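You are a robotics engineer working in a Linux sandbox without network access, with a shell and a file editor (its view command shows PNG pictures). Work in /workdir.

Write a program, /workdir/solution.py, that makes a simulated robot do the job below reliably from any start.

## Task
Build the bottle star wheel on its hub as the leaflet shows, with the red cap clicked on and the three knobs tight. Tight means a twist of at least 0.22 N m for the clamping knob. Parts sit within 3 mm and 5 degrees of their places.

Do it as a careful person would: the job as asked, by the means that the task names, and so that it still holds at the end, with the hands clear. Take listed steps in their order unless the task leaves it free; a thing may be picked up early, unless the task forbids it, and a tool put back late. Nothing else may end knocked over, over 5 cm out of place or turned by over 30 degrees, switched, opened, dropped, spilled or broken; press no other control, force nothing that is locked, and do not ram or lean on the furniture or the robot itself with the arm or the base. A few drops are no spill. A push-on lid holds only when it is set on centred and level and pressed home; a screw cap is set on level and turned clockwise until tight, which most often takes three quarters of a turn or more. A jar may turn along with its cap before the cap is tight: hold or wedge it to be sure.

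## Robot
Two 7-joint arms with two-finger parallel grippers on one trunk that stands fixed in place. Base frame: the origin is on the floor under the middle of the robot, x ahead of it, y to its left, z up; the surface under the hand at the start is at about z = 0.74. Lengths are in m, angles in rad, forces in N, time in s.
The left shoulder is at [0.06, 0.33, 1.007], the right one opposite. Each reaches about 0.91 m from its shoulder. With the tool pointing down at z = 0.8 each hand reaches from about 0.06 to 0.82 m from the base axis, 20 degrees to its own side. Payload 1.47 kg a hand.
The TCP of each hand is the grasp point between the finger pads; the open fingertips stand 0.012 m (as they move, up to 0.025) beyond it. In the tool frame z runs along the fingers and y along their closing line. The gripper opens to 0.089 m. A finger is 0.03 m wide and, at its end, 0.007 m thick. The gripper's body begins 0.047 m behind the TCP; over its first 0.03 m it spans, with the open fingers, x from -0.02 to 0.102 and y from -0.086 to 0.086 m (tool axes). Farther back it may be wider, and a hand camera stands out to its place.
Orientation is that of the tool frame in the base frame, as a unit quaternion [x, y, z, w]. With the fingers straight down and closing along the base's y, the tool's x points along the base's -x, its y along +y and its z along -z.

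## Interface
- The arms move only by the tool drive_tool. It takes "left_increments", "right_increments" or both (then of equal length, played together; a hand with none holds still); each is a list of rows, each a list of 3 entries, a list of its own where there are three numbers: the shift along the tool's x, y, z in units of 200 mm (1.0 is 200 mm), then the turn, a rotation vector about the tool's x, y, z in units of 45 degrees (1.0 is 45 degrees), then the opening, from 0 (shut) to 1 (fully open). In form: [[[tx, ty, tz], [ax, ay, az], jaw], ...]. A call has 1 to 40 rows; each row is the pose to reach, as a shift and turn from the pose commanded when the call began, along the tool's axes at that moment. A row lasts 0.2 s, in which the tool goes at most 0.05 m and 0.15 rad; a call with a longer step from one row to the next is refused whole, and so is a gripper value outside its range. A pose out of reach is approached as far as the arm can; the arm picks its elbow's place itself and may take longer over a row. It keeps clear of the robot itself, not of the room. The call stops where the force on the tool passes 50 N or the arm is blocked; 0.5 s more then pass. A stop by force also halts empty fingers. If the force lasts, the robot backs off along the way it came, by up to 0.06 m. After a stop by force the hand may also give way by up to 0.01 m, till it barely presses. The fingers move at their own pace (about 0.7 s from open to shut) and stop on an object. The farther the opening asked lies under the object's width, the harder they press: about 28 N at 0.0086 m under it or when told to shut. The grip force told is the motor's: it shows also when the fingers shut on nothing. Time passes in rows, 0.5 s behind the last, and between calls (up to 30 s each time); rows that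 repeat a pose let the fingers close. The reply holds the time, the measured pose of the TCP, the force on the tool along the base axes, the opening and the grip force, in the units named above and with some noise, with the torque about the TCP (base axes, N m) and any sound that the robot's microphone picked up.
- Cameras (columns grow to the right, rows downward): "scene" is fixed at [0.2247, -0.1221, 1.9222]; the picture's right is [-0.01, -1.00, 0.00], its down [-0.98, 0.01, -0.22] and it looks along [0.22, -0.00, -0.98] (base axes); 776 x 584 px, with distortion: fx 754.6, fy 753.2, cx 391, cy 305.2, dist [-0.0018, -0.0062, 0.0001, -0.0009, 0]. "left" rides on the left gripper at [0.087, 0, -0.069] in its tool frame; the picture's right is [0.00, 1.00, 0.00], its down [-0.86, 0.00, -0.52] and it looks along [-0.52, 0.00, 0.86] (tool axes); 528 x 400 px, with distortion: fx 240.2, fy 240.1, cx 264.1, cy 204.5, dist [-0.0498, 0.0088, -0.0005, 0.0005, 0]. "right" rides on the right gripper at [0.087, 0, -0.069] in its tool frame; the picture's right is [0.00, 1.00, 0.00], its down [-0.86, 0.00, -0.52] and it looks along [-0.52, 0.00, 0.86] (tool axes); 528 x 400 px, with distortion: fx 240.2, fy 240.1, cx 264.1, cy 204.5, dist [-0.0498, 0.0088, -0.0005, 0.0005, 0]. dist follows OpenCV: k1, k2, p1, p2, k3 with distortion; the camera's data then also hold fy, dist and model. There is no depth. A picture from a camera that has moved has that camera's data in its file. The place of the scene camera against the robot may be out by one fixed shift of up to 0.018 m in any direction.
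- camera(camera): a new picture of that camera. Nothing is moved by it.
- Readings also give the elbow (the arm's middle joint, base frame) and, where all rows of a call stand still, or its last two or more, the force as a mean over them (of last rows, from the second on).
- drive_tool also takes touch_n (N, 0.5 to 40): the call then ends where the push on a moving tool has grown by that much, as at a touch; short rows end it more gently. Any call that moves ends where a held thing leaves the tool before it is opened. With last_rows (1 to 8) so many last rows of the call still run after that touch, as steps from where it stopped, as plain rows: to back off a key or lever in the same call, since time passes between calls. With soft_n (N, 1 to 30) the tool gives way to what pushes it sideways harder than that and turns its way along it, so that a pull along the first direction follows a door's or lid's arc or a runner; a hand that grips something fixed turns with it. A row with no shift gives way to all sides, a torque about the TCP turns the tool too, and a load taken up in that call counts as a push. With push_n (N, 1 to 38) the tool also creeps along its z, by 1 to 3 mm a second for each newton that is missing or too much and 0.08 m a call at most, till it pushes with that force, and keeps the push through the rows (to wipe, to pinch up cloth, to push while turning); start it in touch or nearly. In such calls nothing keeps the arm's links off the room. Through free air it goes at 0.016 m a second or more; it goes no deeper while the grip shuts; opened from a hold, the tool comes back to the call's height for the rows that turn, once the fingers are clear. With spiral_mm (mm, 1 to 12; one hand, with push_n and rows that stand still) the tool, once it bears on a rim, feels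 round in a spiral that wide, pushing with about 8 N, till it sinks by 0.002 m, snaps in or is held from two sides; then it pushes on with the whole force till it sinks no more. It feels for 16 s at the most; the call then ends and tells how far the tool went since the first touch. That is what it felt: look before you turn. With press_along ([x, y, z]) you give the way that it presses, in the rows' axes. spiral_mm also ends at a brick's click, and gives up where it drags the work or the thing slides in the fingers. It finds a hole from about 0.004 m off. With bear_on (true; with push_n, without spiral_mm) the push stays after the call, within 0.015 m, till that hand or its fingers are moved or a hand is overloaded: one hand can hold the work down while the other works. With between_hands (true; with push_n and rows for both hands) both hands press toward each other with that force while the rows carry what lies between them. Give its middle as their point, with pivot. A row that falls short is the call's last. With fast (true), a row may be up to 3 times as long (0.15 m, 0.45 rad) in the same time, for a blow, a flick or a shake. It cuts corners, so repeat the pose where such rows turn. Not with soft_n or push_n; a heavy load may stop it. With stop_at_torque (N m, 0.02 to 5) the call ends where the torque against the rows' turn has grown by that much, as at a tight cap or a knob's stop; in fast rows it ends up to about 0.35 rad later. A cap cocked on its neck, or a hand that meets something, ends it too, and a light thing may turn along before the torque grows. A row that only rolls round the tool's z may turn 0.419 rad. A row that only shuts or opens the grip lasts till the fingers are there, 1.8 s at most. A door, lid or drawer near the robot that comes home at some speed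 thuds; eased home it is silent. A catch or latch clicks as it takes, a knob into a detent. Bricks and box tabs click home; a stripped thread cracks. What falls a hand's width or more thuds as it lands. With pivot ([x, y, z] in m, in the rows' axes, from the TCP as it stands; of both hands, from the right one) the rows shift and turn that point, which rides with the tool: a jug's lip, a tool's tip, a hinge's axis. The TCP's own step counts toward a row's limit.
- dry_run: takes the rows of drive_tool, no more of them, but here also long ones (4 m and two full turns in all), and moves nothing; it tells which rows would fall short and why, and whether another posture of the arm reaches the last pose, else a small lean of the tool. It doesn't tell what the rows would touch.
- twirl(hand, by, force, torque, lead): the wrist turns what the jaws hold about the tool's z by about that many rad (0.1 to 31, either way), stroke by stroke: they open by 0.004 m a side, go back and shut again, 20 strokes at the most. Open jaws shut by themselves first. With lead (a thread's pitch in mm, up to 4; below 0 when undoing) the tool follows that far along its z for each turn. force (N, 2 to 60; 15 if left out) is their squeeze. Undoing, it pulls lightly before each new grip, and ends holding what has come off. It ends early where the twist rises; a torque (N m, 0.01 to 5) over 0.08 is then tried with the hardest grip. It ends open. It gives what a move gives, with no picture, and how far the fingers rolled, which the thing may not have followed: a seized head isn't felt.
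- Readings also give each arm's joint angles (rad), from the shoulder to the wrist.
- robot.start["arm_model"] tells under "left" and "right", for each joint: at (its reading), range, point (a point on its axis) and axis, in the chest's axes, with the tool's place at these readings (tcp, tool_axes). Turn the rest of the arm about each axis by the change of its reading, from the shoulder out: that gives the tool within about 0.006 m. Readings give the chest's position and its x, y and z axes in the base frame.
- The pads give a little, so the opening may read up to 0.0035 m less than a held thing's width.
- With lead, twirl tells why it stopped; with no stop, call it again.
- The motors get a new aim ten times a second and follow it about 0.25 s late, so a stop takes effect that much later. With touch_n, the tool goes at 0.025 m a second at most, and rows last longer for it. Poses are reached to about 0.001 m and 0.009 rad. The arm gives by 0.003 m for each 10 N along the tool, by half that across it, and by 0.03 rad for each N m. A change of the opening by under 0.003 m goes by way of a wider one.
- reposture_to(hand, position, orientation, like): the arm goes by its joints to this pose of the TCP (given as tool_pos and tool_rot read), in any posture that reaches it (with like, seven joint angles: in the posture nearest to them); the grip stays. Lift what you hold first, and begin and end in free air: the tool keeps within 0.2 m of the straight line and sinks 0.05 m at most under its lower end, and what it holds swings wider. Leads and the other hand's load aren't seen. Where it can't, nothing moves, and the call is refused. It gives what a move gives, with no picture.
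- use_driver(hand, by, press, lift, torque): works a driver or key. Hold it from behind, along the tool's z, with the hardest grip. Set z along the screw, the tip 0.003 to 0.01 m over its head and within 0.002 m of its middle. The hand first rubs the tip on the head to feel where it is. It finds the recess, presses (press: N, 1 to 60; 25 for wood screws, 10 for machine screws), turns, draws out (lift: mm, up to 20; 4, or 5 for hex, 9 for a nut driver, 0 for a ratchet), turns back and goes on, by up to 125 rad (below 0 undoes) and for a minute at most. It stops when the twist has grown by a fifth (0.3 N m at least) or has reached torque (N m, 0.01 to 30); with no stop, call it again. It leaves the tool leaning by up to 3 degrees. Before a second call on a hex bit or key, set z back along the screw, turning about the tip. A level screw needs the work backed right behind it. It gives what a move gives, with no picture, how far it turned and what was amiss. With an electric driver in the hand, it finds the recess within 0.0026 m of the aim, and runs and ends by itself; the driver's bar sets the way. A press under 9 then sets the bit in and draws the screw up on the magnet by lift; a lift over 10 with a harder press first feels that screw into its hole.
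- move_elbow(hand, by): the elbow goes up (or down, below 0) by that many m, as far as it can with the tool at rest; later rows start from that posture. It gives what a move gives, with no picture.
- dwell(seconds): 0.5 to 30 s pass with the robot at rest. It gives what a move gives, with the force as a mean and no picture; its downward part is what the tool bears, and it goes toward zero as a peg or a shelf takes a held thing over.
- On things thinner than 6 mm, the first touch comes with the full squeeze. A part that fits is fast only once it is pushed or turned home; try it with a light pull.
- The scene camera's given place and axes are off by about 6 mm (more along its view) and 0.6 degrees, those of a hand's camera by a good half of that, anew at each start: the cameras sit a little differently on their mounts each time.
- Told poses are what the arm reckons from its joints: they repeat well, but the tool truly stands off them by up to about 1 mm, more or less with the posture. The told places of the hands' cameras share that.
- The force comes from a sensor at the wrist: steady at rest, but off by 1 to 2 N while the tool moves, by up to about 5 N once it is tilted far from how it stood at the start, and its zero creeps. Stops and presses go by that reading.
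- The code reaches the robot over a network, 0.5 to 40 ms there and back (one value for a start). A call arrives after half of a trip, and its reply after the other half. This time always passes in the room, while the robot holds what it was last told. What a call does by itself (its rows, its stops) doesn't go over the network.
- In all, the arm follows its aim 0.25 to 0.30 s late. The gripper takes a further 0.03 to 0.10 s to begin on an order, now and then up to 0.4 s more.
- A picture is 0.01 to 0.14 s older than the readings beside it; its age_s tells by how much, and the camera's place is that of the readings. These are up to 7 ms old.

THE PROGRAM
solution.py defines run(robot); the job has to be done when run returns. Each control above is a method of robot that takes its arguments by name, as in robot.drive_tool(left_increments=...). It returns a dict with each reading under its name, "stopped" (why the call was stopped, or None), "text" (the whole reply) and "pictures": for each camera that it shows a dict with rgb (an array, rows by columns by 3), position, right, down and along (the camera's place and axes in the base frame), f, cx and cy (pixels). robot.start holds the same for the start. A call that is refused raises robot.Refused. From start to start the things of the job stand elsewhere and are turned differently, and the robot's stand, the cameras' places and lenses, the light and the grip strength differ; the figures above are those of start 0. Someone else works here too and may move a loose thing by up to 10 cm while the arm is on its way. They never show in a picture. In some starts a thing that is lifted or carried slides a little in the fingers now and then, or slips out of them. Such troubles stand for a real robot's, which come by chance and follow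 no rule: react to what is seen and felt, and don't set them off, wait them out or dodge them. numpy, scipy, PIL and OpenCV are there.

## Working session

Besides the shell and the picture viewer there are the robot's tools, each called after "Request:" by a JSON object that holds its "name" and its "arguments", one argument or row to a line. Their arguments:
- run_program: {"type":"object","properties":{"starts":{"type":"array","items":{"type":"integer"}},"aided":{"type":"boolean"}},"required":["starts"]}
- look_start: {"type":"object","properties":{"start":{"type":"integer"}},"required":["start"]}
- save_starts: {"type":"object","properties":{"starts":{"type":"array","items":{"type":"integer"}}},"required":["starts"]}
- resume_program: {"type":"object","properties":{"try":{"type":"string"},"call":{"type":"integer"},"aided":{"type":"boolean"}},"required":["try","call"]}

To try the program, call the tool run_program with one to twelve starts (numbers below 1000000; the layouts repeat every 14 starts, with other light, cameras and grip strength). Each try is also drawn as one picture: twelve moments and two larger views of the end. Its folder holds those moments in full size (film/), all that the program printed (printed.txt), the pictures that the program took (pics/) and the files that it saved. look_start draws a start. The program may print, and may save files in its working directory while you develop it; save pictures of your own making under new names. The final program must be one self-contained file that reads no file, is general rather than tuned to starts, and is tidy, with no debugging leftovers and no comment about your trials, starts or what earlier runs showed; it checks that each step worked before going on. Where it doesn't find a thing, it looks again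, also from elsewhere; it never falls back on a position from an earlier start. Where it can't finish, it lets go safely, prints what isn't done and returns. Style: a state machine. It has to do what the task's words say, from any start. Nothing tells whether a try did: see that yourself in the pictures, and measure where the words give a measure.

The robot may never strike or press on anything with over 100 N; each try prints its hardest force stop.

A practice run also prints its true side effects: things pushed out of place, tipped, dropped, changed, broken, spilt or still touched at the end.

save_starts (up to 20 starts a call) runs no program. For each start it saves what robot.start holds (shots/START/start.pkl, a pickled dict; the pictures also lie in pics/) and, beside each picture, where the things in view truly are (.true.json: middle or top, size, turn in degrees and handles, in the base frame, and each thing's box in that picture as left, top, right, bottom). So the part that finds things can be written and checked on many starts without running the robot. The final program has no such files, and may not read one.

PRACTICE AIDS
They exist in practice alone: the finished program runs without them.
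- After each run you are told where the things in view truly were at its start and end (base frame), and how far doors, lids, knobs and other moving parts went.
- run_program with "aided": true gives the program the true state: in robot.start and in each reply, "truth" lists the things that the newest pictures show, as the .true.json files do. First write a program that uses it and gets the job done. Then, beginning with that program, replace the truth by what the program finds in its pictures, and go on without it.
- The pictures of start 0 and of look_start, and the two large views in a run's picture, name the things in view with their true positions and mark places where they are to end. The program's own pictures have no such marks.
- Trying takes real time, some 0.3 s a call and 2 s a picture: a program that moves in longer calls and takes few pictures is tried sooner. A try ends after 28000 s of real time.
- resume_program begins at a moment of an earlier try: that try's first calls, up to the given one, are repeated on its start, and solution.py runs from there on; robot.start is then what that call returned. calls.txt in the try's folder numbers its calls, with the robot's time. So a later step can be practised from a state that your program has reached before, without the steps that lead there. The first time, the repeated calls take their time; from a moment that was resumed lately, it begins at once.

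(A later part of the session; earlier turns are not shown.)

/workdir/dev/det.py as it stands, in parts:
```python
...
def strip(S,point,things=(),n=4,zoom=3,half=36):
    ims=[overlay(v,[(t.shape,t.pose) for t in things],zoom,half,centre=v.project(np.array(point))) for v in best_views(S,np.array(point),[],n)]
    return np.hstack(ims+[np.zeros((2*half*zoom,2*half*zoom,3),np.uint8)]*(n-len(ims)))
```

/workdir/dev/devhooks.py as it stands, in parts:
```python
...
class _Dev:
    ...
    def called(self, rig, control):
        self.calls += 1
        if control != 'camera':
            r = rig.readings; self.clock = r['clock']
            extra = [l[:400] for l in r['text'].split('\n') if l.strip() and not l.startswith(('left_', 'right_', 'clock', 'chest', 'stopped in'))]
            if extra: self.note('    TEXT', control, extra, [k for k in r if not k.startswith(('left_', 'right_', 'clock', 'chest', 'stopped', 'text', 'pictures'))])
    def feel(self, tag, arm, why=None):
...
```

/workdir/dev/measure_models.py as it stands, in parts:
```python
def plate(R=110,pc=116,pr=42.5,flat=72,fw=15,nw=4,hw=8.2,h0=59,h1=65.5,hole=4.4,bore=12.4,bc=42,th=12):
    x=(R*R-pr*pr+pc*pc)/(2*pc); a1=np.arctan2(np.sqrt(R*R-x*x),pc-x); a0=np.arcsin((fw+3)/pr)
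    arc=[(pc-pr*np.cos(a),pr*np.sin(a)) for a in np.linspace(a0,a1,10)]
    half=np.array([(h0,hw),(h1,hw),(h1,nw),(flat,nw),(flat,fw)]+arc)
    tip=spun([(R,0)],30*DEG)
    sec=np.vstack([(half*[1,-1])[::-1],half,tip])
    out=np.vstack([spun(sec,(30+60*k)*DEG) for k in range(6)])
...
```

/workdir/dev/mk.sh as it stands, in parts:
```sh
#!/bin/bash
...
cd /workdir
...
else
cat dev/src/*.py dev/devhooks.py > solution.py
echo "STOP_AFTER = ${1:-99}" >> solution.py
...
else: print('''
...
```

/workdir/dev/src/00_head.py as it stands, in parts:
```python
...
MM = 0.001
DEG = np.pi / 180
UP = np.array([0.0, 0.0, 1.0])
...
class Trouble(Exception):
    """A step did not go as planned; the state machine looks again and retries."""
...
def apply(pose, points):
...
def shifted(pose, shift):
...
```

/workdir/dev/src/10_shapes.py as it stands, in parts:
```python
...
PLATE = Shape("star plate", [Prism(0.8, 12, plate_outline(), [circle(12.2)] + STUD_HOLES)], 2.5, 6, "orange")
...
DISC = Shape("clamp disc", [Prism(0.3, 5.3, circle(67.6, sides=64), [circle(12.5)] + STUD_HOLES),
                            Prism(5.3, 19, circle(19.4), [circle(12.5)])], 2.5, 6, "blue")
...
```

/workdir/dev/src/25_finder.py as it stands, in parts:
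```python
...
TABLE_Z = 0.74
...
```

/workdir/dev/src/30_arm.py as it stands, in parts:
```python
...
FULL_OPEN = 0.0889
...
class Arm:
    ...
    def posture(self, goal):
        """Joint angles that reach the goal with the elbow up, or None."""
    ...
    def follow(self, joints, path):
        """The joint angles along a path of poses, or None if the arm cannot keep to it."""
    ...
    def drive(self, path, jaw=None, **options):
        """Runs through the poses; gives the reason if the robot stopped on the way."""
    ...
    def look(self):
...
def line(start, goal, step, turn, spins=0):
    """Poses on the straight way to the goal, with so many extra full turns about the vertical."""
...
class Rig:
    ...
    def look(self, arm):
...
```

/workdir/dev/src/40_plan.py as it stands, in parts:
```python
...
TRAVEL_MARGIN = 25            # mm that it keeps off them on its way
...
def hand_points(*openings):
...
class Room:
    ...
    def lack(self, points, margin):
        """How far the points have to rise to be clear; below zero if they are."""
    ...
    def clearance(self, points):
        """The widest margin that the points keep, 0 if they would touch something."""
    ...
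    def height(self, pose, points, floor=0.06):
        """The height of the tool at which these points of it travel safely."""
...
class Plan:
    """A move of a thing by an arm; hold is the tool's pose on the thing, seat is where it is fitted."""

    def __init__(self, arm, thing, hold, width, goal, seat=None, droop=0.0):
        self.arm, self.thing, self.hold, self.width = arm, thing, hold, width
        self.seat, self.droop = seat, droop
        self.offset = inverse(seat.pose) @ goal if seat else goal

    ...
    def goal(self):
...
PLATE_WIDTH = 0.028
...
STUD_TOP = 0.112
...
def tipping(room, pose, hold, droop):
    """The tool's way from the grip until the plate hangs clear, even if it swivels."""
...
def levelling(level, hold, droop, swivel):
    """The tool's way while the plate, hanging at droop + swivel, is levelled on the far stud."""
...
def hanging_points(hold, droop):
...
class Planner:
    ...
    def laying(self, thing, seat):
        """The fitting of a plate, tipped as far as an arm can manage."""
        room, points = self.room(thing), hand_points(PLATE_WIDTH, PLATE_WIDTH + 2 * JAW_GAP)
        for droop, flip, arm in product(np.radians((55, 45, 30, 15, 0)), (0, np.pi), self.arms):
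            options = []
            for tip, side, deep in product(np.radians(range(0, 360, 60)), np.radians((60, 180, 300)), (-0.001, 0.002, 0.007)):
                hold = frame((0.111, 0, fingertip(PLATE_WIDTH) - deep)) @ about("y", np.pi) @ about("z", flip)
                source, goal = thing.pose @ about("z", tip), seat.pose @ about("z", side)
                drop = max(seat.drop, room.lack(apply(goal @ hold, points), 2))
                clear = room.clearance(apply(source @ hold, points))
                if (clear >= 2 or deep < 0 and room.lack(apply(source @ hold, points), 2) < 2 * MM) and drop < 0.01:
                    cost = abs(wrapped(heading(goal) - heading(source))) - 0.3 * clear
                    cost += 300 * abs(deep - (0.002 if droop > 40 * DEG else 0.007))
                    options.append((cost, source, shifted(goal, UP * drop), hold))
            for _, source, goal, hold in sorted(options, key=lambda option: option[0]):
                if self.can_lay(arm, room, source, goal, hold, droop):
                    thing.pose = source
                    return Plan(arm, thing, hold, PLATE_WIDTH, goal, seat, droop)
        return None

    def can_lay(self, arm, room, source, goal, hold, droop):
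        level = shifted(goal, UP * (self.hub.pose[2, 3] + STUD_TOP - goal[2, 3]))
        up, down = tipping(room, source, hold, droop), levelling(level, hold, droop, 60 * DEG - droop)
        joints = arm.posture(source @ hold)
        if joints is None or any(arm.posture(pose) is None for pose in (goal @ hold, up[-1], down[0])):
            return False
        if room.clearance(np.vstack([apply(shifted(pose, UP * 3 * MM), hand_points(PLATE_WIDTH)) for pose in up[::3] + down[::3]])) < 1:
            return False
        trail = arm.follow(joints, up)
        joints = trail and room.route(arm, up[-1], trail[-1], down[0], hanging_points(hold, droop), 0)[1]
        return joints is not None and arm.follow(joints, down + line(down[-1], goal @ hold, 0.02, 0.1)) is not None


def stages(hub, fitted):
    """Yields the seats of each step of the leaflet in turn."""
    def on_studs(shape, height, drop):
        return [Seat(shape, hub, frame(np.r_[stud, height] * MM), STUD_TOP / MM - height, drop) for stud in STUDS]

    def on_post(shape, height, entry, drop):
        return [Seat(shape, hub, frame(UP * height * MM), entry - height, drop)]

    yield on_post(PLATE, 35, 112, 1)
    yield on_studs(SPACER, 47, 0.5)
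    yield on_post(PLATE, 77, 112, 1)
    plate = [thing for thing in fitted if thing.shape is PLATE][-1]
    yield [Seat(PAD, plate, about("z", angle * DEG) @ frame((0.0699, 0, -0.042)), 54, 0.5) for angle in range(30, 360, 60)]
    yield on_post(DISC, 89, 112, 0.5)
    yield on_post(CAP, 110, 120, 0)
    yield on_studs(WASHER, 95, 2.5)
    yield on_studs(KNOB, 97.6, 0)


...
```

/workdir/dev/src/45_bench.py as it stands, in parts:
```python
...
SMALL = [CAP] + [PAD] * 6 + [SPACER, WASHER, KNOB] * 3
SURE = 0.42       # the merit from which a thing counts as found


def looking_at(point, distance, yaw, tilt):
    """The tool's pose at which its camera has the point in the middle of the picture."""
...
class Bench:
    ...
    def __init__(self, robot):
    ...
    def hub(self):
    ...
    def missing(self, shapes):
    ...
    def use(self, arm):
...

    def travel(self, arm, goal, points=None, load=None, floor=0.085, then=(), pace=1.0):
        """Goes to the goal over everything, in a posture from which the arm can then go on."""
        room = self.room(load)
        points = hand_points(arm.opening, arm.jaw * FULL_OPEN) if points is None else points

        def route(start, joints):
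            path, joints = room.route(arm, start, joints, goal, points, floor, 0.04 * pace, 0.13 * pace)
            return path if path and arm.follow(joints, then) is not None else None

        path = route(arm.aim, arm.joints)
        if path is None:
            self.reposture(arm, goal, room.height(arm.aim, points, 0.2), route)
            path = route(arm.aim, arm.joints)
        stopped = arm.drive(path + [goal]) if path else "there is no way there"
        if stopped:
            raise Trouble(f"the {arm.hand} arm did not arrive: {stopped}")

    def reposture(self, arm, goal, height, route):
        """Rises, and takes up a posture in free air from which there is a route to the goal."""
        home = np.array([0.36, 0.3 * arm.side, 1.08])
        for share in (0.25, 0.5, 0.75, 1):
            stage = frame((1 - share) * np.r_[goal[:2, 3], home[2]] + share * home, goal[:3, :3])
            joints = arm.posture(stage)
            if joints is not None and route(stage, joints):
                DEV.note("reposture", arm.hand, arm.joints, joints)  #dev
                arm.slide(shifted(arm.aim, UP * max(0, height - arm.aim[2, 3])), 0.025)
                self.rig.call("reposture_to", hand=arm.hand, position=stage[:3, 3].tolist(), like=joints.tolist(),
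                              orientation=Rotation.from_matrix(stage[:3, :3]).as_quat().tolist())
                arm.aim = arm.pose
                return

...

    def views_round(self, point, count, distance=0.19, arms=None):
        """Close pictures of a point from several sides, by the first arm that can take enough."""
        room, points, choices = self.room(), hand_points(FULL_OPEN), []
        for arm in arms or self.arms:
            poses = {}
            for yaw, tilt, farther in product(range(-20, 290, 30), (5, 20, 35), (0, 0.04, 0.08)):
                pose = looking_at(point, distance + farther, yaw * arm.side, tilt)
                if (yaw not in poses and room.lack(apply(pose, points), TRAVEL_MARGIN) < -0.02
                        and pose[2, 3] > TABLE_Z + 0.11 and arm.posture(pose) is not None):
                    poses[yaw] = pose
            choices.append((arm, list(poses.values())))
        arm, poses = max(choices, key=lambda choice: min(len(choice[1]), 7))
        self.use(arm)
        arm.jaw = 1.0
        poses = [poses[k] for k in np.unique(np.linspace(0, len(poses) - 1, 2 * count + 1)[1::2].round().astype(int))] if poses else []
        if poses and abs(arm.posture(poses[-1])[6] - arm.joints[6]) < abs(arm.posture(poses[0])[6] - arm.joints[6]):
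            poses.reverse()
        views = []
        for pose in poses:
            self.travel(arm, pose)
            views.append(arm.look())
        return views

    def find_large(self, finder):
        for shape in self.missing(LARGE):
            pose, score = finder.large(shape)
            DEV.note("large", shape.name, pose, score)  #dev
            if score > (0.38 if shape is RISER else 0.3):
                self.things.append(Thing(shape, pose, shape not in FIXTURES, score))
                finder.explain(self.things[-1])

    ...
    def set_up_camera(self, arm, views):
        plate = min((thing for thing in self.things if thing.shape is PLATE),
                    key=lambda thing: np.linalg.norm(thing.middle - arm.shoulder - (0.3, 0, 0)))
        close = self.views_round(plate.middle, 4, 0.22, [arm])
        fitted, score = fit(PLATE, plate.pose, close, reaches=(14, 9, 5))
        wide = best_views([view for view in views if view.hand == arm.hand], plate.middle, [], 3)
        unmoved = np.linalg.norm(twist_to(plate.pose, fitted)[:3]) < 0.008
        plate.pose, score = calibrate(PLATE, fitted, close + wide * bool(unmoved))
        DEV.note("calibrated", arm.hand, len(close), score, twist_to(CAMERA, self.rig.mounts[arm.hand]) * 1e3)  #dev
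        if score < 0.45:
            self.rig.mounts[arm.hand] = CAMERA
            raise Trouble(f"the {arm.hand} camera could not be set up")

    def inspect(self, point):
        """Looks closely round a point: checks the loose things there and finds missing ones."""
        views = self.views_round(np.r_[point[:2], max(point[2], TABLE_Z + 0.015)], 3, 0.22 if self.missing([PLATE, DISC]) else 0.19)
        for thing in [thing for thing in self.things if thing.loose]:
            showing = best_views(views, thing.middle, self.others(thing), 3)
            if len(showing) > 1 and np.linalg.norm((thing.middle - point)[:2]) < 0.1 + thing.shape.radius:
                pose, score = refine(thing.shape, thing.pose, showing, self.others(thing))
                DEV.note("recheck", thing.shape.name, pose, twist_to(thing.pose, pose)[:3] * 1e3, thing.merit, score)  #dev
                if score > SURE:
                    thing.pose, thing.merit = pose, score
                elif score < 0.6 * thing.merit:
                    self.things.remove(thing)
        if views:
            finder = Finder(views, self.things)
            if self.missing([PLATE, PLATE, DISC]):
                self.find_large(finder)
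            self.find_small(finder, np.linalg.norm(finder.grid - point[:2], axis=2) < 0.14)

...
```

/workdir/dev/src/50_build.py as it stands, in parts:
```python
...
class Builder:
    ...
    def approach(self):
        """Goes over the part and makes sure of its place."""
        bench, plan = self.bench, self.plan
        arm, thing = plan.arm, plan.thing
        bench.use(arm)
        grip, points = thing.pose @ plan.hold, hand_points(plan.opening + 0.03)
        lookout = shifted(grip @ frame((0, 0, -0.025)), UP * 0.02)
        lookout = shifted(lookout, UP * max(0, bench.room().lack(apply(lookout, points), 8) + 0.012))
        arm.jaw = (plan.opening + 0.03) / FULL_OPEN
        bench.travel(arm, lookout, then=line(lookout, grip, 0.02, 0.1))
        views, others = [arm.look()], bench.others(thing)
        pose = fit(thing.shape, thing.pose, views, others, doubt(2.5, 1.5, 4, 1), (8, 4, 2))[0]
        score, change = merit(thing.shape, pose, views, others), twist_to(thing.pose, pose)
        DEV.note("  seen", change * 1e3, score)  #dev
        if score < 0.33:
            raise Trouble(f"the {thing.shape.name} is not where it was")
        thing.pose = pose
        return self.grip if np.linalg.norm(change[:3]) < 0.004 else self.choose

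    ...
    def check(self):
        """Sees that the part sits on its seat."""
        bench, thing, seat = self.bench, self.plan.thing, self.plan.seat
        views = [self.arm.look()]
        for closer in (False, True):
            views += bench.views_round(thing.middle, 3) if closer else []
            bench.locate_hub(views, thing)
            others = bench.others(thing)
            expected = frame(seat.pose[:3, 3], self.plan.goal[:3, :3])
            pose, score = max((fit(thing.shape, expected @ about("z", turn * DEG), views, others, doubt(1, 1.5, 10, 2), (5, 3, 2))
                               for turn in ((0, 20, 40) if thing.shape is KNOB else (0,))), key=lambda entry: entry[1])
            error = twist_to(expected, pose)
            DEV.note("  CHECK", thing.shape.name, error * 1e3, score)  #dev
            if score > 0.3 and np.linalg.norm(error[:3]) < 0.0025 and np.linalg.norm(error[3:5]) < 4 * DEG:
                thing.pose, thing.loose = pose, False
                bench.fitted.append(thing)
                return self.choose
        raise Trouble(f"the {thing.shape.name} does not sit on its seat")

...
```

Request:
{"name": "run_program", "arguments": {
  "starts": [16]
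}}

```text
start 16: the program ran to its end; ended at 251 s after 138 calls; force stops 0; side effects: star plate is still touched; picture: runs/015_start16/film.png
truly, at the start (base frame, m): star plate middle [0.575, 0.22, 0.764], turned -82.0 degrees; star plate middle [0.577, -0.253, 0.762], turned 175.0 degrees; pocket pad middle [0.519, 0.428, 0.775], turned -29.0 degrees; pocket pad middle [0.394, 0.126, 0.775], turned -5.0 degrees; pocket pad middle [0.521, 0.042, 0.775], turned 18.0 degrees; pocket pad middle [0.465, 0.286, 0.751], turned 52.0 degrees; pocket pad middle [0.421, 0.457, 0.775], turned 107.0 degrees; pocket pad middle [0.415, 0.082, 0.775], turned -113.0 degrees; spacer middle [0.385, 0.203, 0.755], turned 87.0 degrees; brass washer middle [0.33, 0.033, 0.759], turned -90.0 degrees; spacer middle [0.295, 0.156, 0.755], turned -125.0 degrees; brass washer middle [0.33, -0.02, 0.759], turned -90.0 degrees; spacer middle [0.415, -0.265, 0.755], turned 146.0 degrees; brass washer middle [0.33, -0.073, 0.759], turned -90.0 degrees; clamp disc middle [0.517, -0.57, 0.75], turned -28.0 degrees; clamping knob middle [0.406, -0.05, 0.76], turned -68.0 degrees
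truly, at the end (base frame, m): star plate middle [0.575, 0.22, 0.764], turned -82.0 degrees; star plate middle [0.598, -0.292, 1.072], turned 175.0 degrees; pocket pad middle [0.519, 0.428, 0.775], turned -29.0 degrees; pocket pad middle [0.394, 0.126, 0.775], turned -5.0 degrees; pocket pad middle [0.461, 0.129, 0.775], turned 19.0 degrees; pocket pad middle [0.465, 0.286, 0.751], turned 52.0 degrees; pocket pad middle [0.421, 0.457, 0.775], turned 107.0 degrees; pocket pad middle [0.415, 0.082, 0.775], turned -113.0 degrees; spacer middle [0.385, 0.203, 0.755], turned 87.0 degrees; brass washer middle [0.33, 0.033, 0.759], turned -90.0 degrees; spacer middle [0.295, 0.156, 0.755], turned -125.0 degrees; brass washer middle [0.33, -0.02, 0.759], turned -90.0 degrees; spacer middle [0.415, -0.265, 0.755], turned 146.0 degrees; brass washer middle [0.33, -0.073, 0.759], turned -90.0 degrees; clamp disc middle [0.517, -0.57, 0.75], turned -28.0 degrees; clamping knob middle [0.425, -0.211, 0.76], turned -68.0 degrees
Setback: the star plate is not where it was.
Setback: reposture_to was refused: it found no way there; nothing moved.
Not done.
fitted 0 troubles 2 real 325 cpu 67
```

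```bash
cd /workdir; cat runs/015*/log.txt | cut -c1-230
```

```text
0 0 == survey
1 5     TEXT drive_tool ["right joints allow a turn about the tool's z of: [4.712, -2.443]"] ["right joints allow a turn about the tool's z of"]
2 11     TEXT drive_tool ["left joints allow a turn about the tool's z of: [1.92, -4.363]"] ["left joints allow a turn about the tool's z of"]
4 13     TEXT drive_tool ["left joints allow a turn about the tool's z of: [1.222, -5.061]"] ["left joints allow a turn about the tool's z of"]
6 15     TEXT drive_tool ["left joints allow a turn about the tool's z of: [0.698, -5.76]"] ["left joints allow a turn about the tool's z of"]
8 17     TEXT drive_tool ["left joints allow a turn about the tool's z of: [0.698, -5.585]"] ["left joints allow a turn about the tool's z of"]
10 18     TEXT drive_tool ["left joints allow a turn about the tool's z of: [1.047, -5.411]"] ["left joints allow a turn about the tool's z of"]
12 20     TEXT drive_tool ["left joints allow a turn about the tool's z of: [1.222, -4.887]"] ["left joints allow a turn about the tool's z of"]
14 22     TEXT drive_tool ["left joints allow a turn about the tool's z of: [1.396, -4.712]"] ["left joints allow a turn about the tool's z of"]
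16 24     TEXT drive_tool ["left joints allow a turn about the tool's z of: [2.967, -4.712]"] ["left joints allow a turn about the tool's z of"]
18 25     TEXT drive_tool ["left joints allow a turn about the tool's z of: [2.618, -5.236]"] ["left joints allow a turn about the tool's z of"]
20 27     TEXT drive_tool ["left joints allow a turn about the tool's z of: [2.269, -6.109]"] ["left joints allow a turn about the tool's z of"]
22 29     TEXT drive_tool ["left joints allow a turn about the tool's z of: [1.92, -5.411]"] ["left joints allow a turn about the tool's z of"]
23 29 reposture left [ 0.31 -0.47 -0.94 2.43 -0. 1.23 -2.1 ] [-0.84 -0.19 0.01 1.92 0.29 1.74 -2.4 ]
24 30     TEXT drive_tool ["left joints allow a turn about the tool's z of: [2.094, -5.411]"] ["left joints allow a turn about the tool's z of"]
26 34     TEXT drive_tool ["left joints allow a turn about the tool's z of: [0.349, -5.585]"] ["left joints allow a turn about the tool's z of"]
28 36     TEXT drive_tool ["left joints allow a turn about the tool's z of: [0.349, -6.283]"] ["left joints allow a turn about the tool's z of"]
30 38     TEXT drive_tool ["left joints allow a turn about the tool's z of: [0.873, -5.411]"] ["left joints allow a turn about the tool's z of"]
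32 41     TEXT drive_tool ["left joints allow a turn about the tool's z of: [1.396, -5.76]"] ["left joints allow a turn about the tool's z of"]
33 44     TEXT drive_tool ["right joints allow a turn about the tool's z of: [4.014, -2.967]"] ["right joints allow a turn about the tool's z of"]
35 46     TEXT drive_tool ["right joints allow a turn about the tool's z of: [4.712, -2.094]"] ["right joints allow a turn about the tool's z of"]
37 48     TEXT drive_tool ["right joints allow a turn about the tool's z of: [5.236, -1.396]"] ["right joints allow a turn about the tool's z of"]
39 50     TEXT drive_tool ["right joints allow a turn about the tool's z of: [5.061, -1.92]"] ["right joints allow a turn about the tool's z of"]
41 52     TEXT drive_tool ["right joints allow a turn about the tool's z of: [4.887, -2.094]"] ["right joints allow a turn about the tool's z of"]
43 53     TEXT drive_tool ["right joints allow a turn about the tool's z of: [4.712, -2.443]"] ["right joints allow a turn about the tool's z of"]
45 55     TEXT drive_tool ["right joints allow a turn about the tool's z of: [4.363, -2.618]"] ["right joints allow a turn about the tool's z of"]
47 57     TEXT drive_tool ["right joints allow a turn about the tool's z of: [4.363, -2.967]"] ["right joints allow a turn about the tool's z of"]
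49 59     TEXT drive_tool ["right joints allow a turn about the tool's z of: [4.887, -2.618]"] ["right joints allow a turn about the tool's z of"]
51 61     TEXT drive_tool ["right joints allow a turn about the tool's z of: [5.061, -2.269]"] ["right joints allow a turn about the tool's z of"]
53 62     TEXT drive_tool ["right joints allow a turn about the tool's z of: [5.236, -1.92]"] ["right joints allow a turn about the tool's z of"]
55 64     TEXT drive_tool ["right joints allow a turn about the tool's z of: [5.585, -1.745]"] ["right joints allow a turn about the tool's z of"]
57 66     TEXT drive_tool ["right joints allow a turn about the tool's z of: [5.585, -1.222]"] ["right joints allow a turn about the tool's z of"]
59 68     TEXT drive_tool ["right joints allow a turn about the tool's z of: [4.887, -1.745]"] ["right joints allow a turn about the tool's z of"]
60 68 large star plate [573.9 222.6 759.3 8.2 0.1] 0.772
60 68 large star plate [ 576.4 -256.6 755.4 24.6 8.7] 0.589
60 68 large clamp disc [ 515.5 -572.3 741.5 62.1 0. ] 0.579
60 68 large hub [529.8 -50.6 738.9 -0.4 0. ] 0.457
60 68 large rail [329.4 -64.9 740. -0.2 0. ] 0.557
60 68 large tray [ 363.6 321.2 740.1 -179.7 0. ] 0.668
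60 68 large riser [ 574. -322.1 740. -13.9 0. ] 0.483
60 68 large riser [778.7 91.4 740. 25. 0. ] 0.0395
61 82     TEXT drive_tool ["right joints allow a turn about the tool's z of: [5.585, -1.047]"] ["right joints allow a turn about the tool's z of"]
63 85     TEXT drive_tool ["right joints allow a turn about the tool's z of: [4.189, -2.443]"] ["right joints allow a turn about the tool's z of"]
65 88     TEXT drive_tool ["right joints allow a turn about the tool's z of: [2.967, -3.491]"] ["right joints allow a turn about the tool's z of"]
67 92     TEXT drive_tool ["right joints allow a turn about the tool's z of: [1.396, -5.061]"] ["right joints allow a turn about the tool's z of"]
68 92 calibrated right 4 0.753 [-0.19 0.2 -1.36 -3.45 6.36 -5.12]
69 96     TEXT drive_tool ["right joints allow a turn about the tool's z of: [4.538, -2.443]"] ["right joints allow a turn about the tool's z of"]
70 100     TEXT drive_tool ["left joints allow a turn about the tool's z of: [0.873, -5.411]"] ["left joints allow a turn about the tool's z of"]
72 103     TEXT drive_tool ["left joints allow a turn about the tool's z of: [2.443, -4.363]"] ["left joints allow a turn about the tool's z of"]
74 106     TEXT drive_tool ["left joints allow a turn about the tool's z of: [3.665, -2.793]"] ["left joints allow a turn about the tool's z of"]
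76 109     TEXT drive_tool ["left joints allow a turn about the tool's z of: [4.712, -1.571]"] ["left joints allow a turn about the tool's z of"]
77 109 calibrated left 4 0.829 [ 2.04 -0.25 1.78 -0.15 -4.73 3.39]
77 109 large star plate [574.8 221.1 758.9 8. 0. ] 0.835
77 109 large star plate [ 577.8 -255.5 756.6 24.8 8.5] 0.637
77 109 large clamp disc [ 517.3 -571.8 741.4 62.3 0. ] 0.682
77 109 large hub [530.8 -49.7 740.3 -0. 0. ] 0.535
77 109 large rail [330.8 -64.6 740. -0. 0. ] 0.561
77 109 large tray [ 364.5 320.2 740. -179.9 0. ] 0.723
77 109 large riser [ 575.7 -321.2 740. 9.9 0. ] 0.532
77 109 large riser [779.4 90.9 740. -5.8 0. ] 0.0378
77 109 small pad [420.7 458.4 740.3 106.8 0.1] 0.734
77 109 small pad [519. 428.8 740.3 -28.9 0. ] 0.735
77 109 small pad [521.3 42.7 739.5 18.8 0. ] 0.583
77 109 small pad [434.2 305.7 756.5 54.3 93.4] 0.414
77 109 small pad [394.6 126.4 740. -5.9 0.1] 0.619
77 109 small pad [ 415.2 82.3 740. -113.1 0. ] 0.671
77 109 small red cap [ 404.1 -347.7 738.8 -0.4 0. ] 0.785
77 109 small washer [330.3 -19.7 758.1 -2.3 0. ] 0.578
77 109 small washer [330.6 -73.2 756.6 -8.5 0. ] 0.708
77 109 small washer [330.1 33.4 757.8 -3.8 0. ] 0.665
77 109 small spacer [ 415.6 -265.7 738.7 -3.2 0. ] 0.616
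77 109 small spacer [384.5 204. 740.8 6.8 0. ] 0.788
77 109 small spacer [294.8 156. 741. 6.9 0. ] 0.643
77 109 small knob [ 410.3 -142.3 738.7 28.2 0. ] 0.494
77 109 small knob [406.5 -50.9 738.9 -7.8 0. ] 0.446
77 109 small knob [ 303. -424.8 739.4 16.5 0.1] 0.579
77 109 == examine
77 109 examine pad [434.2 305.7 756.5 54.3 93.4] 0.414
78 141     TEXT drive_tool ["left joints allow a turn about the tool's z of: [3.84, -2.094]"] ["left joints allow a turn about the tool's z of"]
80 145     TEXT drive_tool ["left joints allow a turn about the tool's z of: [2.269, -3.84]"] ["left joints allow a turn about the tool's z of"]
82 148     TEXT drive_tool ["left joints allow a turn about the tool's z of: [0.698, -5.411]"] ["left joints allow a turn about the tool's z of"]
83 148 recheck star plate [574.8 221.3 759. 8. 0. ] [0.05 0.18 0.03] 0.835 0.841
83 148 small pad [435.3 306.8 752. 50.9 85.1] 0.442
83 148 examine knob [406.5 -50.9 738.9 -7.8 0. ] 0.446
84 155     TEXT drive_tool ["left joints allow a turn about the tool's z of: [1.396, -5.411]"] ["left joints allow a turn about the tool's z of"]
86 159     TEXT drive_tool ["left joints allow a turn about the tool's z of: [3.142, -3.84]"] ["left joints allow a turn about the tool's z of"]
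88 163     TEXT drive_tool ["left joints allow a turn about the tool's z of: [4.712, -2.094]"] ["left joints allow a turn about the tool's z of"]
89 163 recheck washer [330.1 -19.5 759.6 0.3 0. ] [-0.17 0.16 1.52] 0.578 0.668
89 163 recheck washer [330.2 -72.5 759.7 -16.7 0. ] [-0.36 0.7 3.14] 0.708 0.706
89 163 recheck knob [ 409.9 -141.2 741.3 28.6 0. ] [-0.35 1.13 2.54] 0.494 0.588
89 163 small knob [406.5 -50.1 742.4 52.2 0. ] 0.626
89 163 KNOWN star plate [574.8 221.3 759. 8. 0. ] 0.841
89 163 KNOWN star plate [ 577.8 -255.5 756.6 24.8 8.5] 0.637
89 163 KNOWN clamp disc [ 517.3 -571.8 741.4 62.3 0. ] 0.682
89 163 KNOWN hub [530.8 -49.7 740.3 -0. 0. ] 0.535
89 163 KNOWN rail [330.8 -64.6 740. -0. 0. ] 0.561
89 163 KNOWN tray [ 364.5 320.2 740. -179.9 0. ] 0.723
89 163 KNOWN riser [ 575.7 -321.2 740. 9.9 0. ] 0.532
89 163 KNOWN pad [420.7 458.4 740.3 106.8 0.1] 0.734
89 163 KNOWN pad [519. 428.8 740.3 -28.9 0. ] 0.735
89 163 KNOWN pad [521.3 42.7 739.5 18.8 0. ] 0.583
89 163 KNOWN pad [394.6 126.4 740. -5.9 0.1] 0.619
89 163 KNOWN pad [ 415.2 82.3 740. -113.1 0. ] 0.671
89 163 KNOWN red cap [ 404.1 -347.7 738.8 -0.4 0. ] 0.785
89 163 KNOWN washer [330.1 -19.5 759.6 0.3 0. ] 0.668
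89 163 KNOWN washer [330.2 -72.5 759.7 -16.7 0. ] 0.706
89 163 KNOWN washer [330.1 33.4 757.8 -3.8 0. ] 0.665
89 163 KNOWN spacer [ 415.6 -265.7 738.7 -3.2 0. ] 0.616
89 163 KNOWN spacer [384.5 204. 740.8 6.8 0. ] 0.788
89 163 KNOWN spacer [294.8 156. 741. 6.9 0. ] 0.643
89 163 KNOWN knob [ 409.9 -141.2 741.3 28.6 0. ] 0.588
89 163 KNOWN knob [ 303. -424.8 739.4 16.5 0.1] 0.579
89 163 KNOWN pad [435.3 306.8 752. 50.9 85.1] 0.442
89 163 KNOWN knob [406.5 -50.1 742.4 52.2 0. ] 0.626
89 163 == choose
89 163 PLAN left pad [521.3 42.7 739.5 18.8 0. ] -> [462. 130. 740. 18.8 0. ] table w 25.4 droop 0 tool [ 527.1 44.7 814.4 -161.2 180. ]
89 163 == approach
90 172     TEXT drive_tool ["left joints allow a turn about the tool's z of: [0.873, -5.934]"] ["left joints allow a turn about the tool's z of"]
91 172   seen [ -0.25 0.41 2.94 1.93 -21.18 -23.16] 0.794
91 172 == grip
92 174     TEXT drive_tool ["left joints allow a turn about the tool's z of: [0.873, -5.934]"] ["left joints allow a turn about the tool's z of"]
93 177     TEXT drive_tool ["left joints allow a turn about the tool's z of: [1.396, -5.934]"] ["left joints allow a turn about the tool's z of"]
94 178     TEXT drive_tool ["left joints allow a turn about the tool's z of: [1.396, -5.934]"] ["left joints allow a turn about the tool's z of"]
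94 178   gripped [525.5 44.3 817.3] F [-0.1 -0.2 0.1] Tq [0.03 0.02 0. ] op 26.0 27.8 None
94 178 == lift
95 179     TEXT drive_tool ["left joints allow a turn about the tool's z of: [0.873, -5.934]"] ["left joints allow a turn about the tool's z of"]
96 179   hold [-1.01 0.16 0.96 -2.41 -3.75 -0.26] [0.8]
96 179 == set_down
97 182     TEXT drive_tool ["left joints allow a turn about the tool's z of: [0.698, -5.585]"] ["left joints allow a turn about the tool's z of"]
98 182   hold [ 0.02 0.04 0.21 -1.3 3.04 0.91] [0.81]
99 183     TEXT drive_tool ["left joints allow a turn about the tool's z of: [0.698, -5.585]"] ["left joints allow a turn about the tool's z of"]
100 185     TEXT drive_tool ["left joints allow a turn about the tool's z of: [0.698, -5.585]"] ["left joints allow a turn about the tool's z of"]
100 185   landed [467.2 131.1 817. ] F [ 0.3 -0.3 0.2] Tq [0.04 0. 0. ] op 26.0 28.3 stopped in row 6 (left hand): the force on the tool changed by as much as was asked; the c
100 185   above table 0.978
101 186     TEXT drive_tool ["left joints allow a turn about the tool's z of: [0.698, -5.585]"] ["left joints allow a turn about the tool's z of"]
102 187     TEXT drive_tool ["left joints allow a turn about the tool's z of: [0.698, -5.411]"] ["left joints allow a turn about the tool's z of"]
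103 188     TEXT drive_tool ["left joints allow a turn about the tool's z of: [0.698, -5.411]"] ["left joints allow a turn about the tool's z of"]
104 188   set down [ -0.54 -0.51 2.17 1.84 -20.83 -1.23] 0.78
104 188 == choose
104 188 PLAN left knob [406.5 -50.1 742.4 52.2 0. ] -> [ 426. -212. 740. 52.2 0. ] table w 33 droop 0 tool [406.5 -50.1 790.9 -45. 180. ]
104 188 == approach
105 195     TEXT drive_tool ["left joints allow a turn about the tool's z of: [3.84, -3.665]"] ["left joints allow a turn about the tool's z of"]
106 195   seen [ 0.76 -1.01 0.4 -19.76 -11.74 -2.85] 0.629
106 195 == grip
107 196     TEXT drive_tool ["left joints allow a turn about the tool's z of: [3.84, -3.665]"] ["left joints allow a turn about the tool's z of"]
108 199     TEXT drive_tool ["left joints allow a turn about the tool's z of: [3.84, -3.665]"] ["left joints allow a turn about the tool's z of"]
109 200     TEXT drive_tool ["left joints allow a turn about the tool's z of: [3.84, -3.665]"] ["left joints allow a turn about the tool's z of"]
109 200   gripped [407.4 -49.9 791.8] F [-0.2 0.1 0.5] Tq [ 0.04 0. -0.01] op 34.0 28.1 None
109 200 == lift
110 201     TEXT drive_tool ["left joints allow a turn about the tool's z of: [3.84, -3.665]"] ["left joints allow a turn about the tool's z of"]
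111 201   hold [-0.2 -0.22 1.77 4.74 -3.59 1.96] [0.73]
111 201 == set_down
112 205     TEXT drive_tool ["left joints allow a turn about the tool's z of: [3.665, -3.142]"] ["left joints allow a turn about the tool's z of"]
113 205   hold [-0.42 0.18 0.46 -3.13 -6.98 -1.28] [0.62 0.55 0.55 0.57 0.56 0.37 0.57]
114 206     TEXT drive_tool ["left joints allow a turn about the tool's z of: [3.665, -3.142]"] ["left joints allow a turn about the tool's z of"]
115 207     TEXT drive_tool ["left joints allow a turn about the tool's z of: [3.665, -3.142]"] ["left joints allow a turn about the tool's z of"]
115 207   landed [ 425.7 -211.8 792.2] F [ 0. -0.4 0.3] Tq [ 0.02 -0.01 0.01] op 34.0 27.9 stopped in row 5 (left hand): the force on the tool changed by as much as was asked; the c
115 207   above table 1.49
116 208     TEXT drive_tool ["left joints allow a turn about the tool's z of: [3.665, -3.142]"] ["left joints allow a turn about the tool's z of"]
117 210     TEXT drive_tool ["left joints allow a turn about the tool's z of: [3.665, -3.142]"] ["left joints allow a turn about the tool's z of"]
118 211     TEXT drive_tool ["left joints allow a turn about the tool's z of: [3.665, -3.142]"] ["left joints allow a turn about the tool's z of"]
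119 211   set down [ -1.43 0.03 1.48 -30.56 10.81 -21.06] 0.46
119 211 == choose
119 211 PLAN right star plate [ 577.8 -255.5 756.6 -94.9 8.5] -> [530.8 -49.7 776.3 -60. 0. ] seat w 28 droop 55 tool [ 568.7 -361.5 795.6 85.1 171.5]
119 211 == approach
120 218     TEXT drive_tool ["left joints allow a turn about the tool's z of: [2.443, -4.712]"] ["left joints allow a turn about the tool's z of"]
121 221     TEXT drive_tool ["right joints allow a turn about the tool's z of: [4.189, -2.269]"] ["right joints allow a turn about the tool's z of"]
122 221   seen [ 0.17 0.93 0.52 -86.71 -5.98 -28.67] 0.0342
122 221 TROUBLE the star plate is not where it was
122 221 == recover
123 222     TEXT drive_tool ["right joints allow a turn about the tool's z of: [4.189, -2.269]"] ["right joints allow a turn about the tool's z of"]
124 225     TEXT drive_tool ["right joints allow a turn about the tool's z of: [4.712, -1.92]"] ["right joints allow a turn about the tool's z of"]
126 228     TEXT drive_tool ["right joints allow a turn about the tool's z of: [3.665, -2.967]"] ["right joints allow a turn about the tool's z of"]
128 232     TEXT drive_tool ["right joints allow a turn about the tool's z of: [1.396, -5.236]"] ["right joints allow a turn about the tool's z of"]
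129 232 large star plate [ 604.9 -240.4 755.3 24.6 7.3] 0.763
129 232 large riser None 0
129 232 == choose
129 232 PLAN right star plate [ 604.9 -240.4 755.3 -95. 7.3] -> [530.8 -49.7 776.3 -60. 0. ] seat w 28 droop 55 tool [ 596.4 -347.5 791.2 85. 172.7]
129 232 == approach
130 239     TEXT drive_tool ["right joints allow a turn about the tool's z of: [3.84, -2.269]"] ["right joints allow a turn about the tool's z of"]
131 239   seen [ 0.44 -0.37 0.26 2.27 -1.12 0.73] 0.758
131 239 == grip
132 240     TEXT drive_tool ["right joints allow a turn about the tool's z of: [3.84, -2.269]"] ["right joints allow a turn about the tool's z of"]
133 242     TEXT drive_tool ["right joints allow a turn about the tool's z of: [3.84, -2.269]"] ["right joints allow a turn about the tool's z of"]
134 243     TEXT drive_tool ["right joints allow a turn about the tool's z of: [3.84, -2.269]"] ["right joints allow a turn about the tool's z of"]
134 243   gripped [ 596.5 -347.6 791.8] F [ 0. 0.7 -0.1] Tq [-0.12 0.01 -0.01] op 28.0 27.4 None
134 243 == tip_plate
135 249     TEXT drive_tool ["right joints allow a turn about the tool's z of: [3.84, -2.269]"] ["right joints allow a turn about the tool's z of"]
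136 249   swivel -0.282 [-0.17 -0.22 0.78 -1.64 -0. 3.08] [0.61] op 28
136 249 reposture right [ 2.77 -0.97 -1.87 1.44 -1.57 2.3 -0.78] [ 0.86 0.11 -0.01 1.8 -0.89 1.62 -1.11]
137 251     TEXT drive_tool ["right joints allow a turn about the tool's z of: [4.363, -1.745]"] ["right joints allow a turn about the tool's z of"]
137 251 TROUBLE reposture_to was refused: it found no way there; nothing moved
137 251 == recover
137 251 == give_up
```

View /workdir/runs/015_start16/film.png

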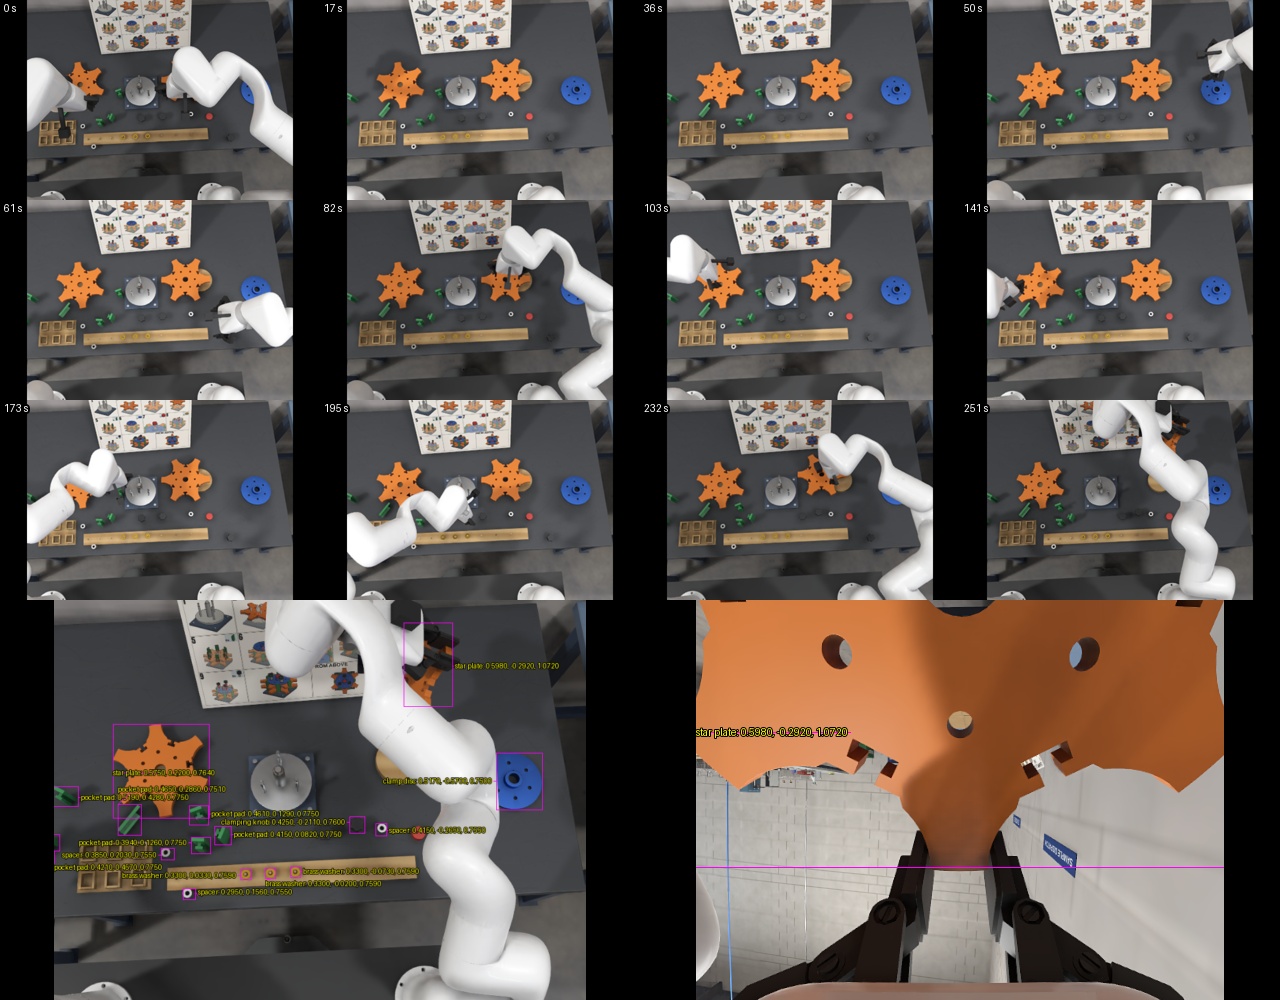

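```bash
cd /workdir; python3 - <<'EOF'
p='dev/devhooks.py'; s=open(p).read()
s=s.replace("if l.strip() and not l.startswith(","if l.strip() and 'joints allow' not in l and not l.startswith(")
s=s.replace("for k in r if not k.startswith(","for k in r if 'joints allow' not in k and not k.startswith(")
open(p,'w').write(s)
p='dev/src/45_bench.py'; s=open(p).read()
old=s[s.index('    def travel(self'):s.index('    def reposture(self')]
new='''    def travel(self, arm, goal, points=None, load=None, floor=0.085, then=(), pace=1.0):
        """Goes to the goal over everything, in a posture from which the arm can then go on."""
        room = self.room(load)
        points = hand_points(arm.opening, arm.jaw * FULL_OPEN) if points is None else points

        def route(start, joints, twist=np.pi):
            path, joints = room.route(arm, start, joints, goal, points, floor, 0.04 * pace, 0.13 * pace)
            return path if path and abs(joints[2]) < twist and arm.follow(joints, then) is not None else None

        path = route(arm.aim, arm.joints, np.pi if load else ELBOW_DRIFT)
        if path is None:
            self.reposture(arm, goal, room.height(arm.aim, points, 0.2), route)
            path = route(arm.aim, arm.joints)
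        stopped = arm.drive(path + [goal]) if path else "there is no way there"
        if stopped:
            raise Trouble(f"the {arm.hand} arm did not arrive: {stopped}")

'''
s=s.replace(old,new)
s=s.replace('''SURE = 0.42       # the merit from which a thing counts as found
''','''SURE = 0.42       # the merit from which a thing counts as found
ELBOW_DRIFT = 0.8     # rad that the upper arm may roll before the arm takes up a new posture
''')
old=s[s.index('    def views_round(self'):s.index('    def find_large(self')]
new='''    def views_round(self, point, styles=((0.19, 10),) * 3, arms=None):
        """Close pictures of a point from several sides, one for each distance and tilt in styles."""
        room, points = self.room(), hand_points(FULL_OPEN)

        def station(arm, yaw, distance, tilt):
            for turn, farther in product((0, 12, -12, 25, -25), (0, 0.04, 0.08)):
                pose = looking_at(point, distance + farther, yaw * arm.side, tilt + turn)
                if (tilt + turn < 50 and pose[2, 3] > TABLE_Z + 0.08 and room.lack(apply(pose, points), TRAVEL_MARGIN) < -0.02
                        and arm.posture(pose) is not None):
                    return pose
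            return None

        sides = {arm: [yaw for yaw in range(-20, 290, 30) if station(arm, yaw, *styles[0]) is not None] for arm in arms or self.arms}
        arm = max(sides, key=lambda arm: min(len(sides[arm]), 7))
        self.use(arm)
        arm.jaw = 1.0
        yaws = np.percentile(sides[arm], np.linspace(10, 90, len(styles))) if sides[arm] else []
        poses = [pose for pose in (station(arm, yaw, *style) for yaw, style in zip(yaws, styles)) if pose is not None]
        if poses and abs(arm.posture(poses[-1])[6] - arm.joints[6]) < abs(arm.posture(poses[0])[6] - arm.joints[6]):
            poses.reverse()
        views = []
        for pose in poses:
            self.travel(arm, pose)
            views.append(arm.look())
        return views

'''
s=s.replace(old,new)
s=s.replace("self.views_round(plate.middle, 4, 0.22, [arm])","self.views_round(plate.middle, [(0.2, 0), (0.19, 42), (0.26, -10), (0.17, 15), (0.2, 42), (0.2, 0)], [arm])")
s=s.replace('''        views = self.views_round(np.r_[point[:2], max(point[2], TABLE_Z + 0.015)], 3, 0.22 if self.missing([PLATE, DISC]) else 0.19)
''','''        distance = 0.23 if self.missing([PLATE, PLATE, DISC]) else 0.19
        views = self.views_round(np.r_[point[:2], max(point[2], TABLE_Z + 0.015)], [(distance, 10)] * 3)
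''')
open(p,'w').write(s)
p='dev/src/50_build.py'; s=open(p).read()
s=s.replace("bench.views_round(thing.middle, 3)","bench.views_round(thing.middle)")
s=s.replace("bench.travel(arm, lookout, then=line(lookout, grip, 0.02, 0.1))","bench.travel(arm, lookout, then=line(lookout, grip, 0.02, 0.1) + plan.way)")
open(p,'w').write(s)
p='dev/src/40_plan.py'; s=open(p).read()
s=s.replace("def __init__(self, arm, thing, hold, width, goal, seat=None, droop=0.0):","def __init__(self, arm, thing, hold, width, goal, seat=None, droop=0.0, way=()):")
s=s.replace("self.seat, self.droop = seat, droop","self.seat, self.droop, self.way = seat, droop, list(way)")
s=s.replace('''                if self.can_lay(arm, room, source, goal, hold, droop):
                    thing.pose = source
                    return Plan(arm, thing, hold, PLATE_WIDTH, goal, seat, droop)''','''                way = self.plate_way(arm, room, source, goal, hold, droop)
                if way:
                    thing.pose = source
                    return Plan(arm, thing, hold, PLATE_WIDTH, goal, seat, droop, way)''')
old=s[s.index('    def can_lay('):s.index('def stages(')]
new='''    def plate_way(self, arm, room, source, goal, hold, droop):
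        """The tool's whole way with a plate, if the arm can keep to it."""
        level = shifted(goal, UP * (self.hub.pose[2, 3] + STUD_TOP - goal[2, 3]))
        up, down = tipping(room, source, hold, droop), levelling(level, hold, droop, 60 * DEG - droop)
        joints = arm.posture(source @ hold)
        if joints is None or any(arm.posture(pose) is None for pose in (goal @ hold, up[-1], down[0])):
            return None
        if room.clearance(np.vstack([apply(shifted(pose, UP * 3 * MM), hand_points(PLATE_WIDTH)) for pose in up[::3] + down[::3]])) < 1:
            return None
        trail, down = arm.follow(joints, up), down + line(down[-1], goal @ hold, 0.02, 0.1)
        across, joints = room.route(arm, up[-1], trail[-1], down[0], hanging_points(hold, droop), 0) if trail else (None, None)
        return up + across + down if across and arm.follow(joints, down) else None


'''
s=s.replace(old,new)
open(p,'w').write(s)
EOF
cat > dev/lg.sh <<'EOF'
#!/bin/bash
# lg.sh RUNGLOB [egrep pattern] : log without noise
for d in /workdir/runs/$1; do echo "--- $(basename $d)"; grep -v -E '^[0-9]+ [0-9]+ (==|large|small|KNOWN|recheck)' $d/log.txt | grep -E "${2:-.}" | cut -c1-${3:-200}; done
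EOF
chmod +x dev/lg.sh; dev/mk.sh 19
```

```text
built 2057
```

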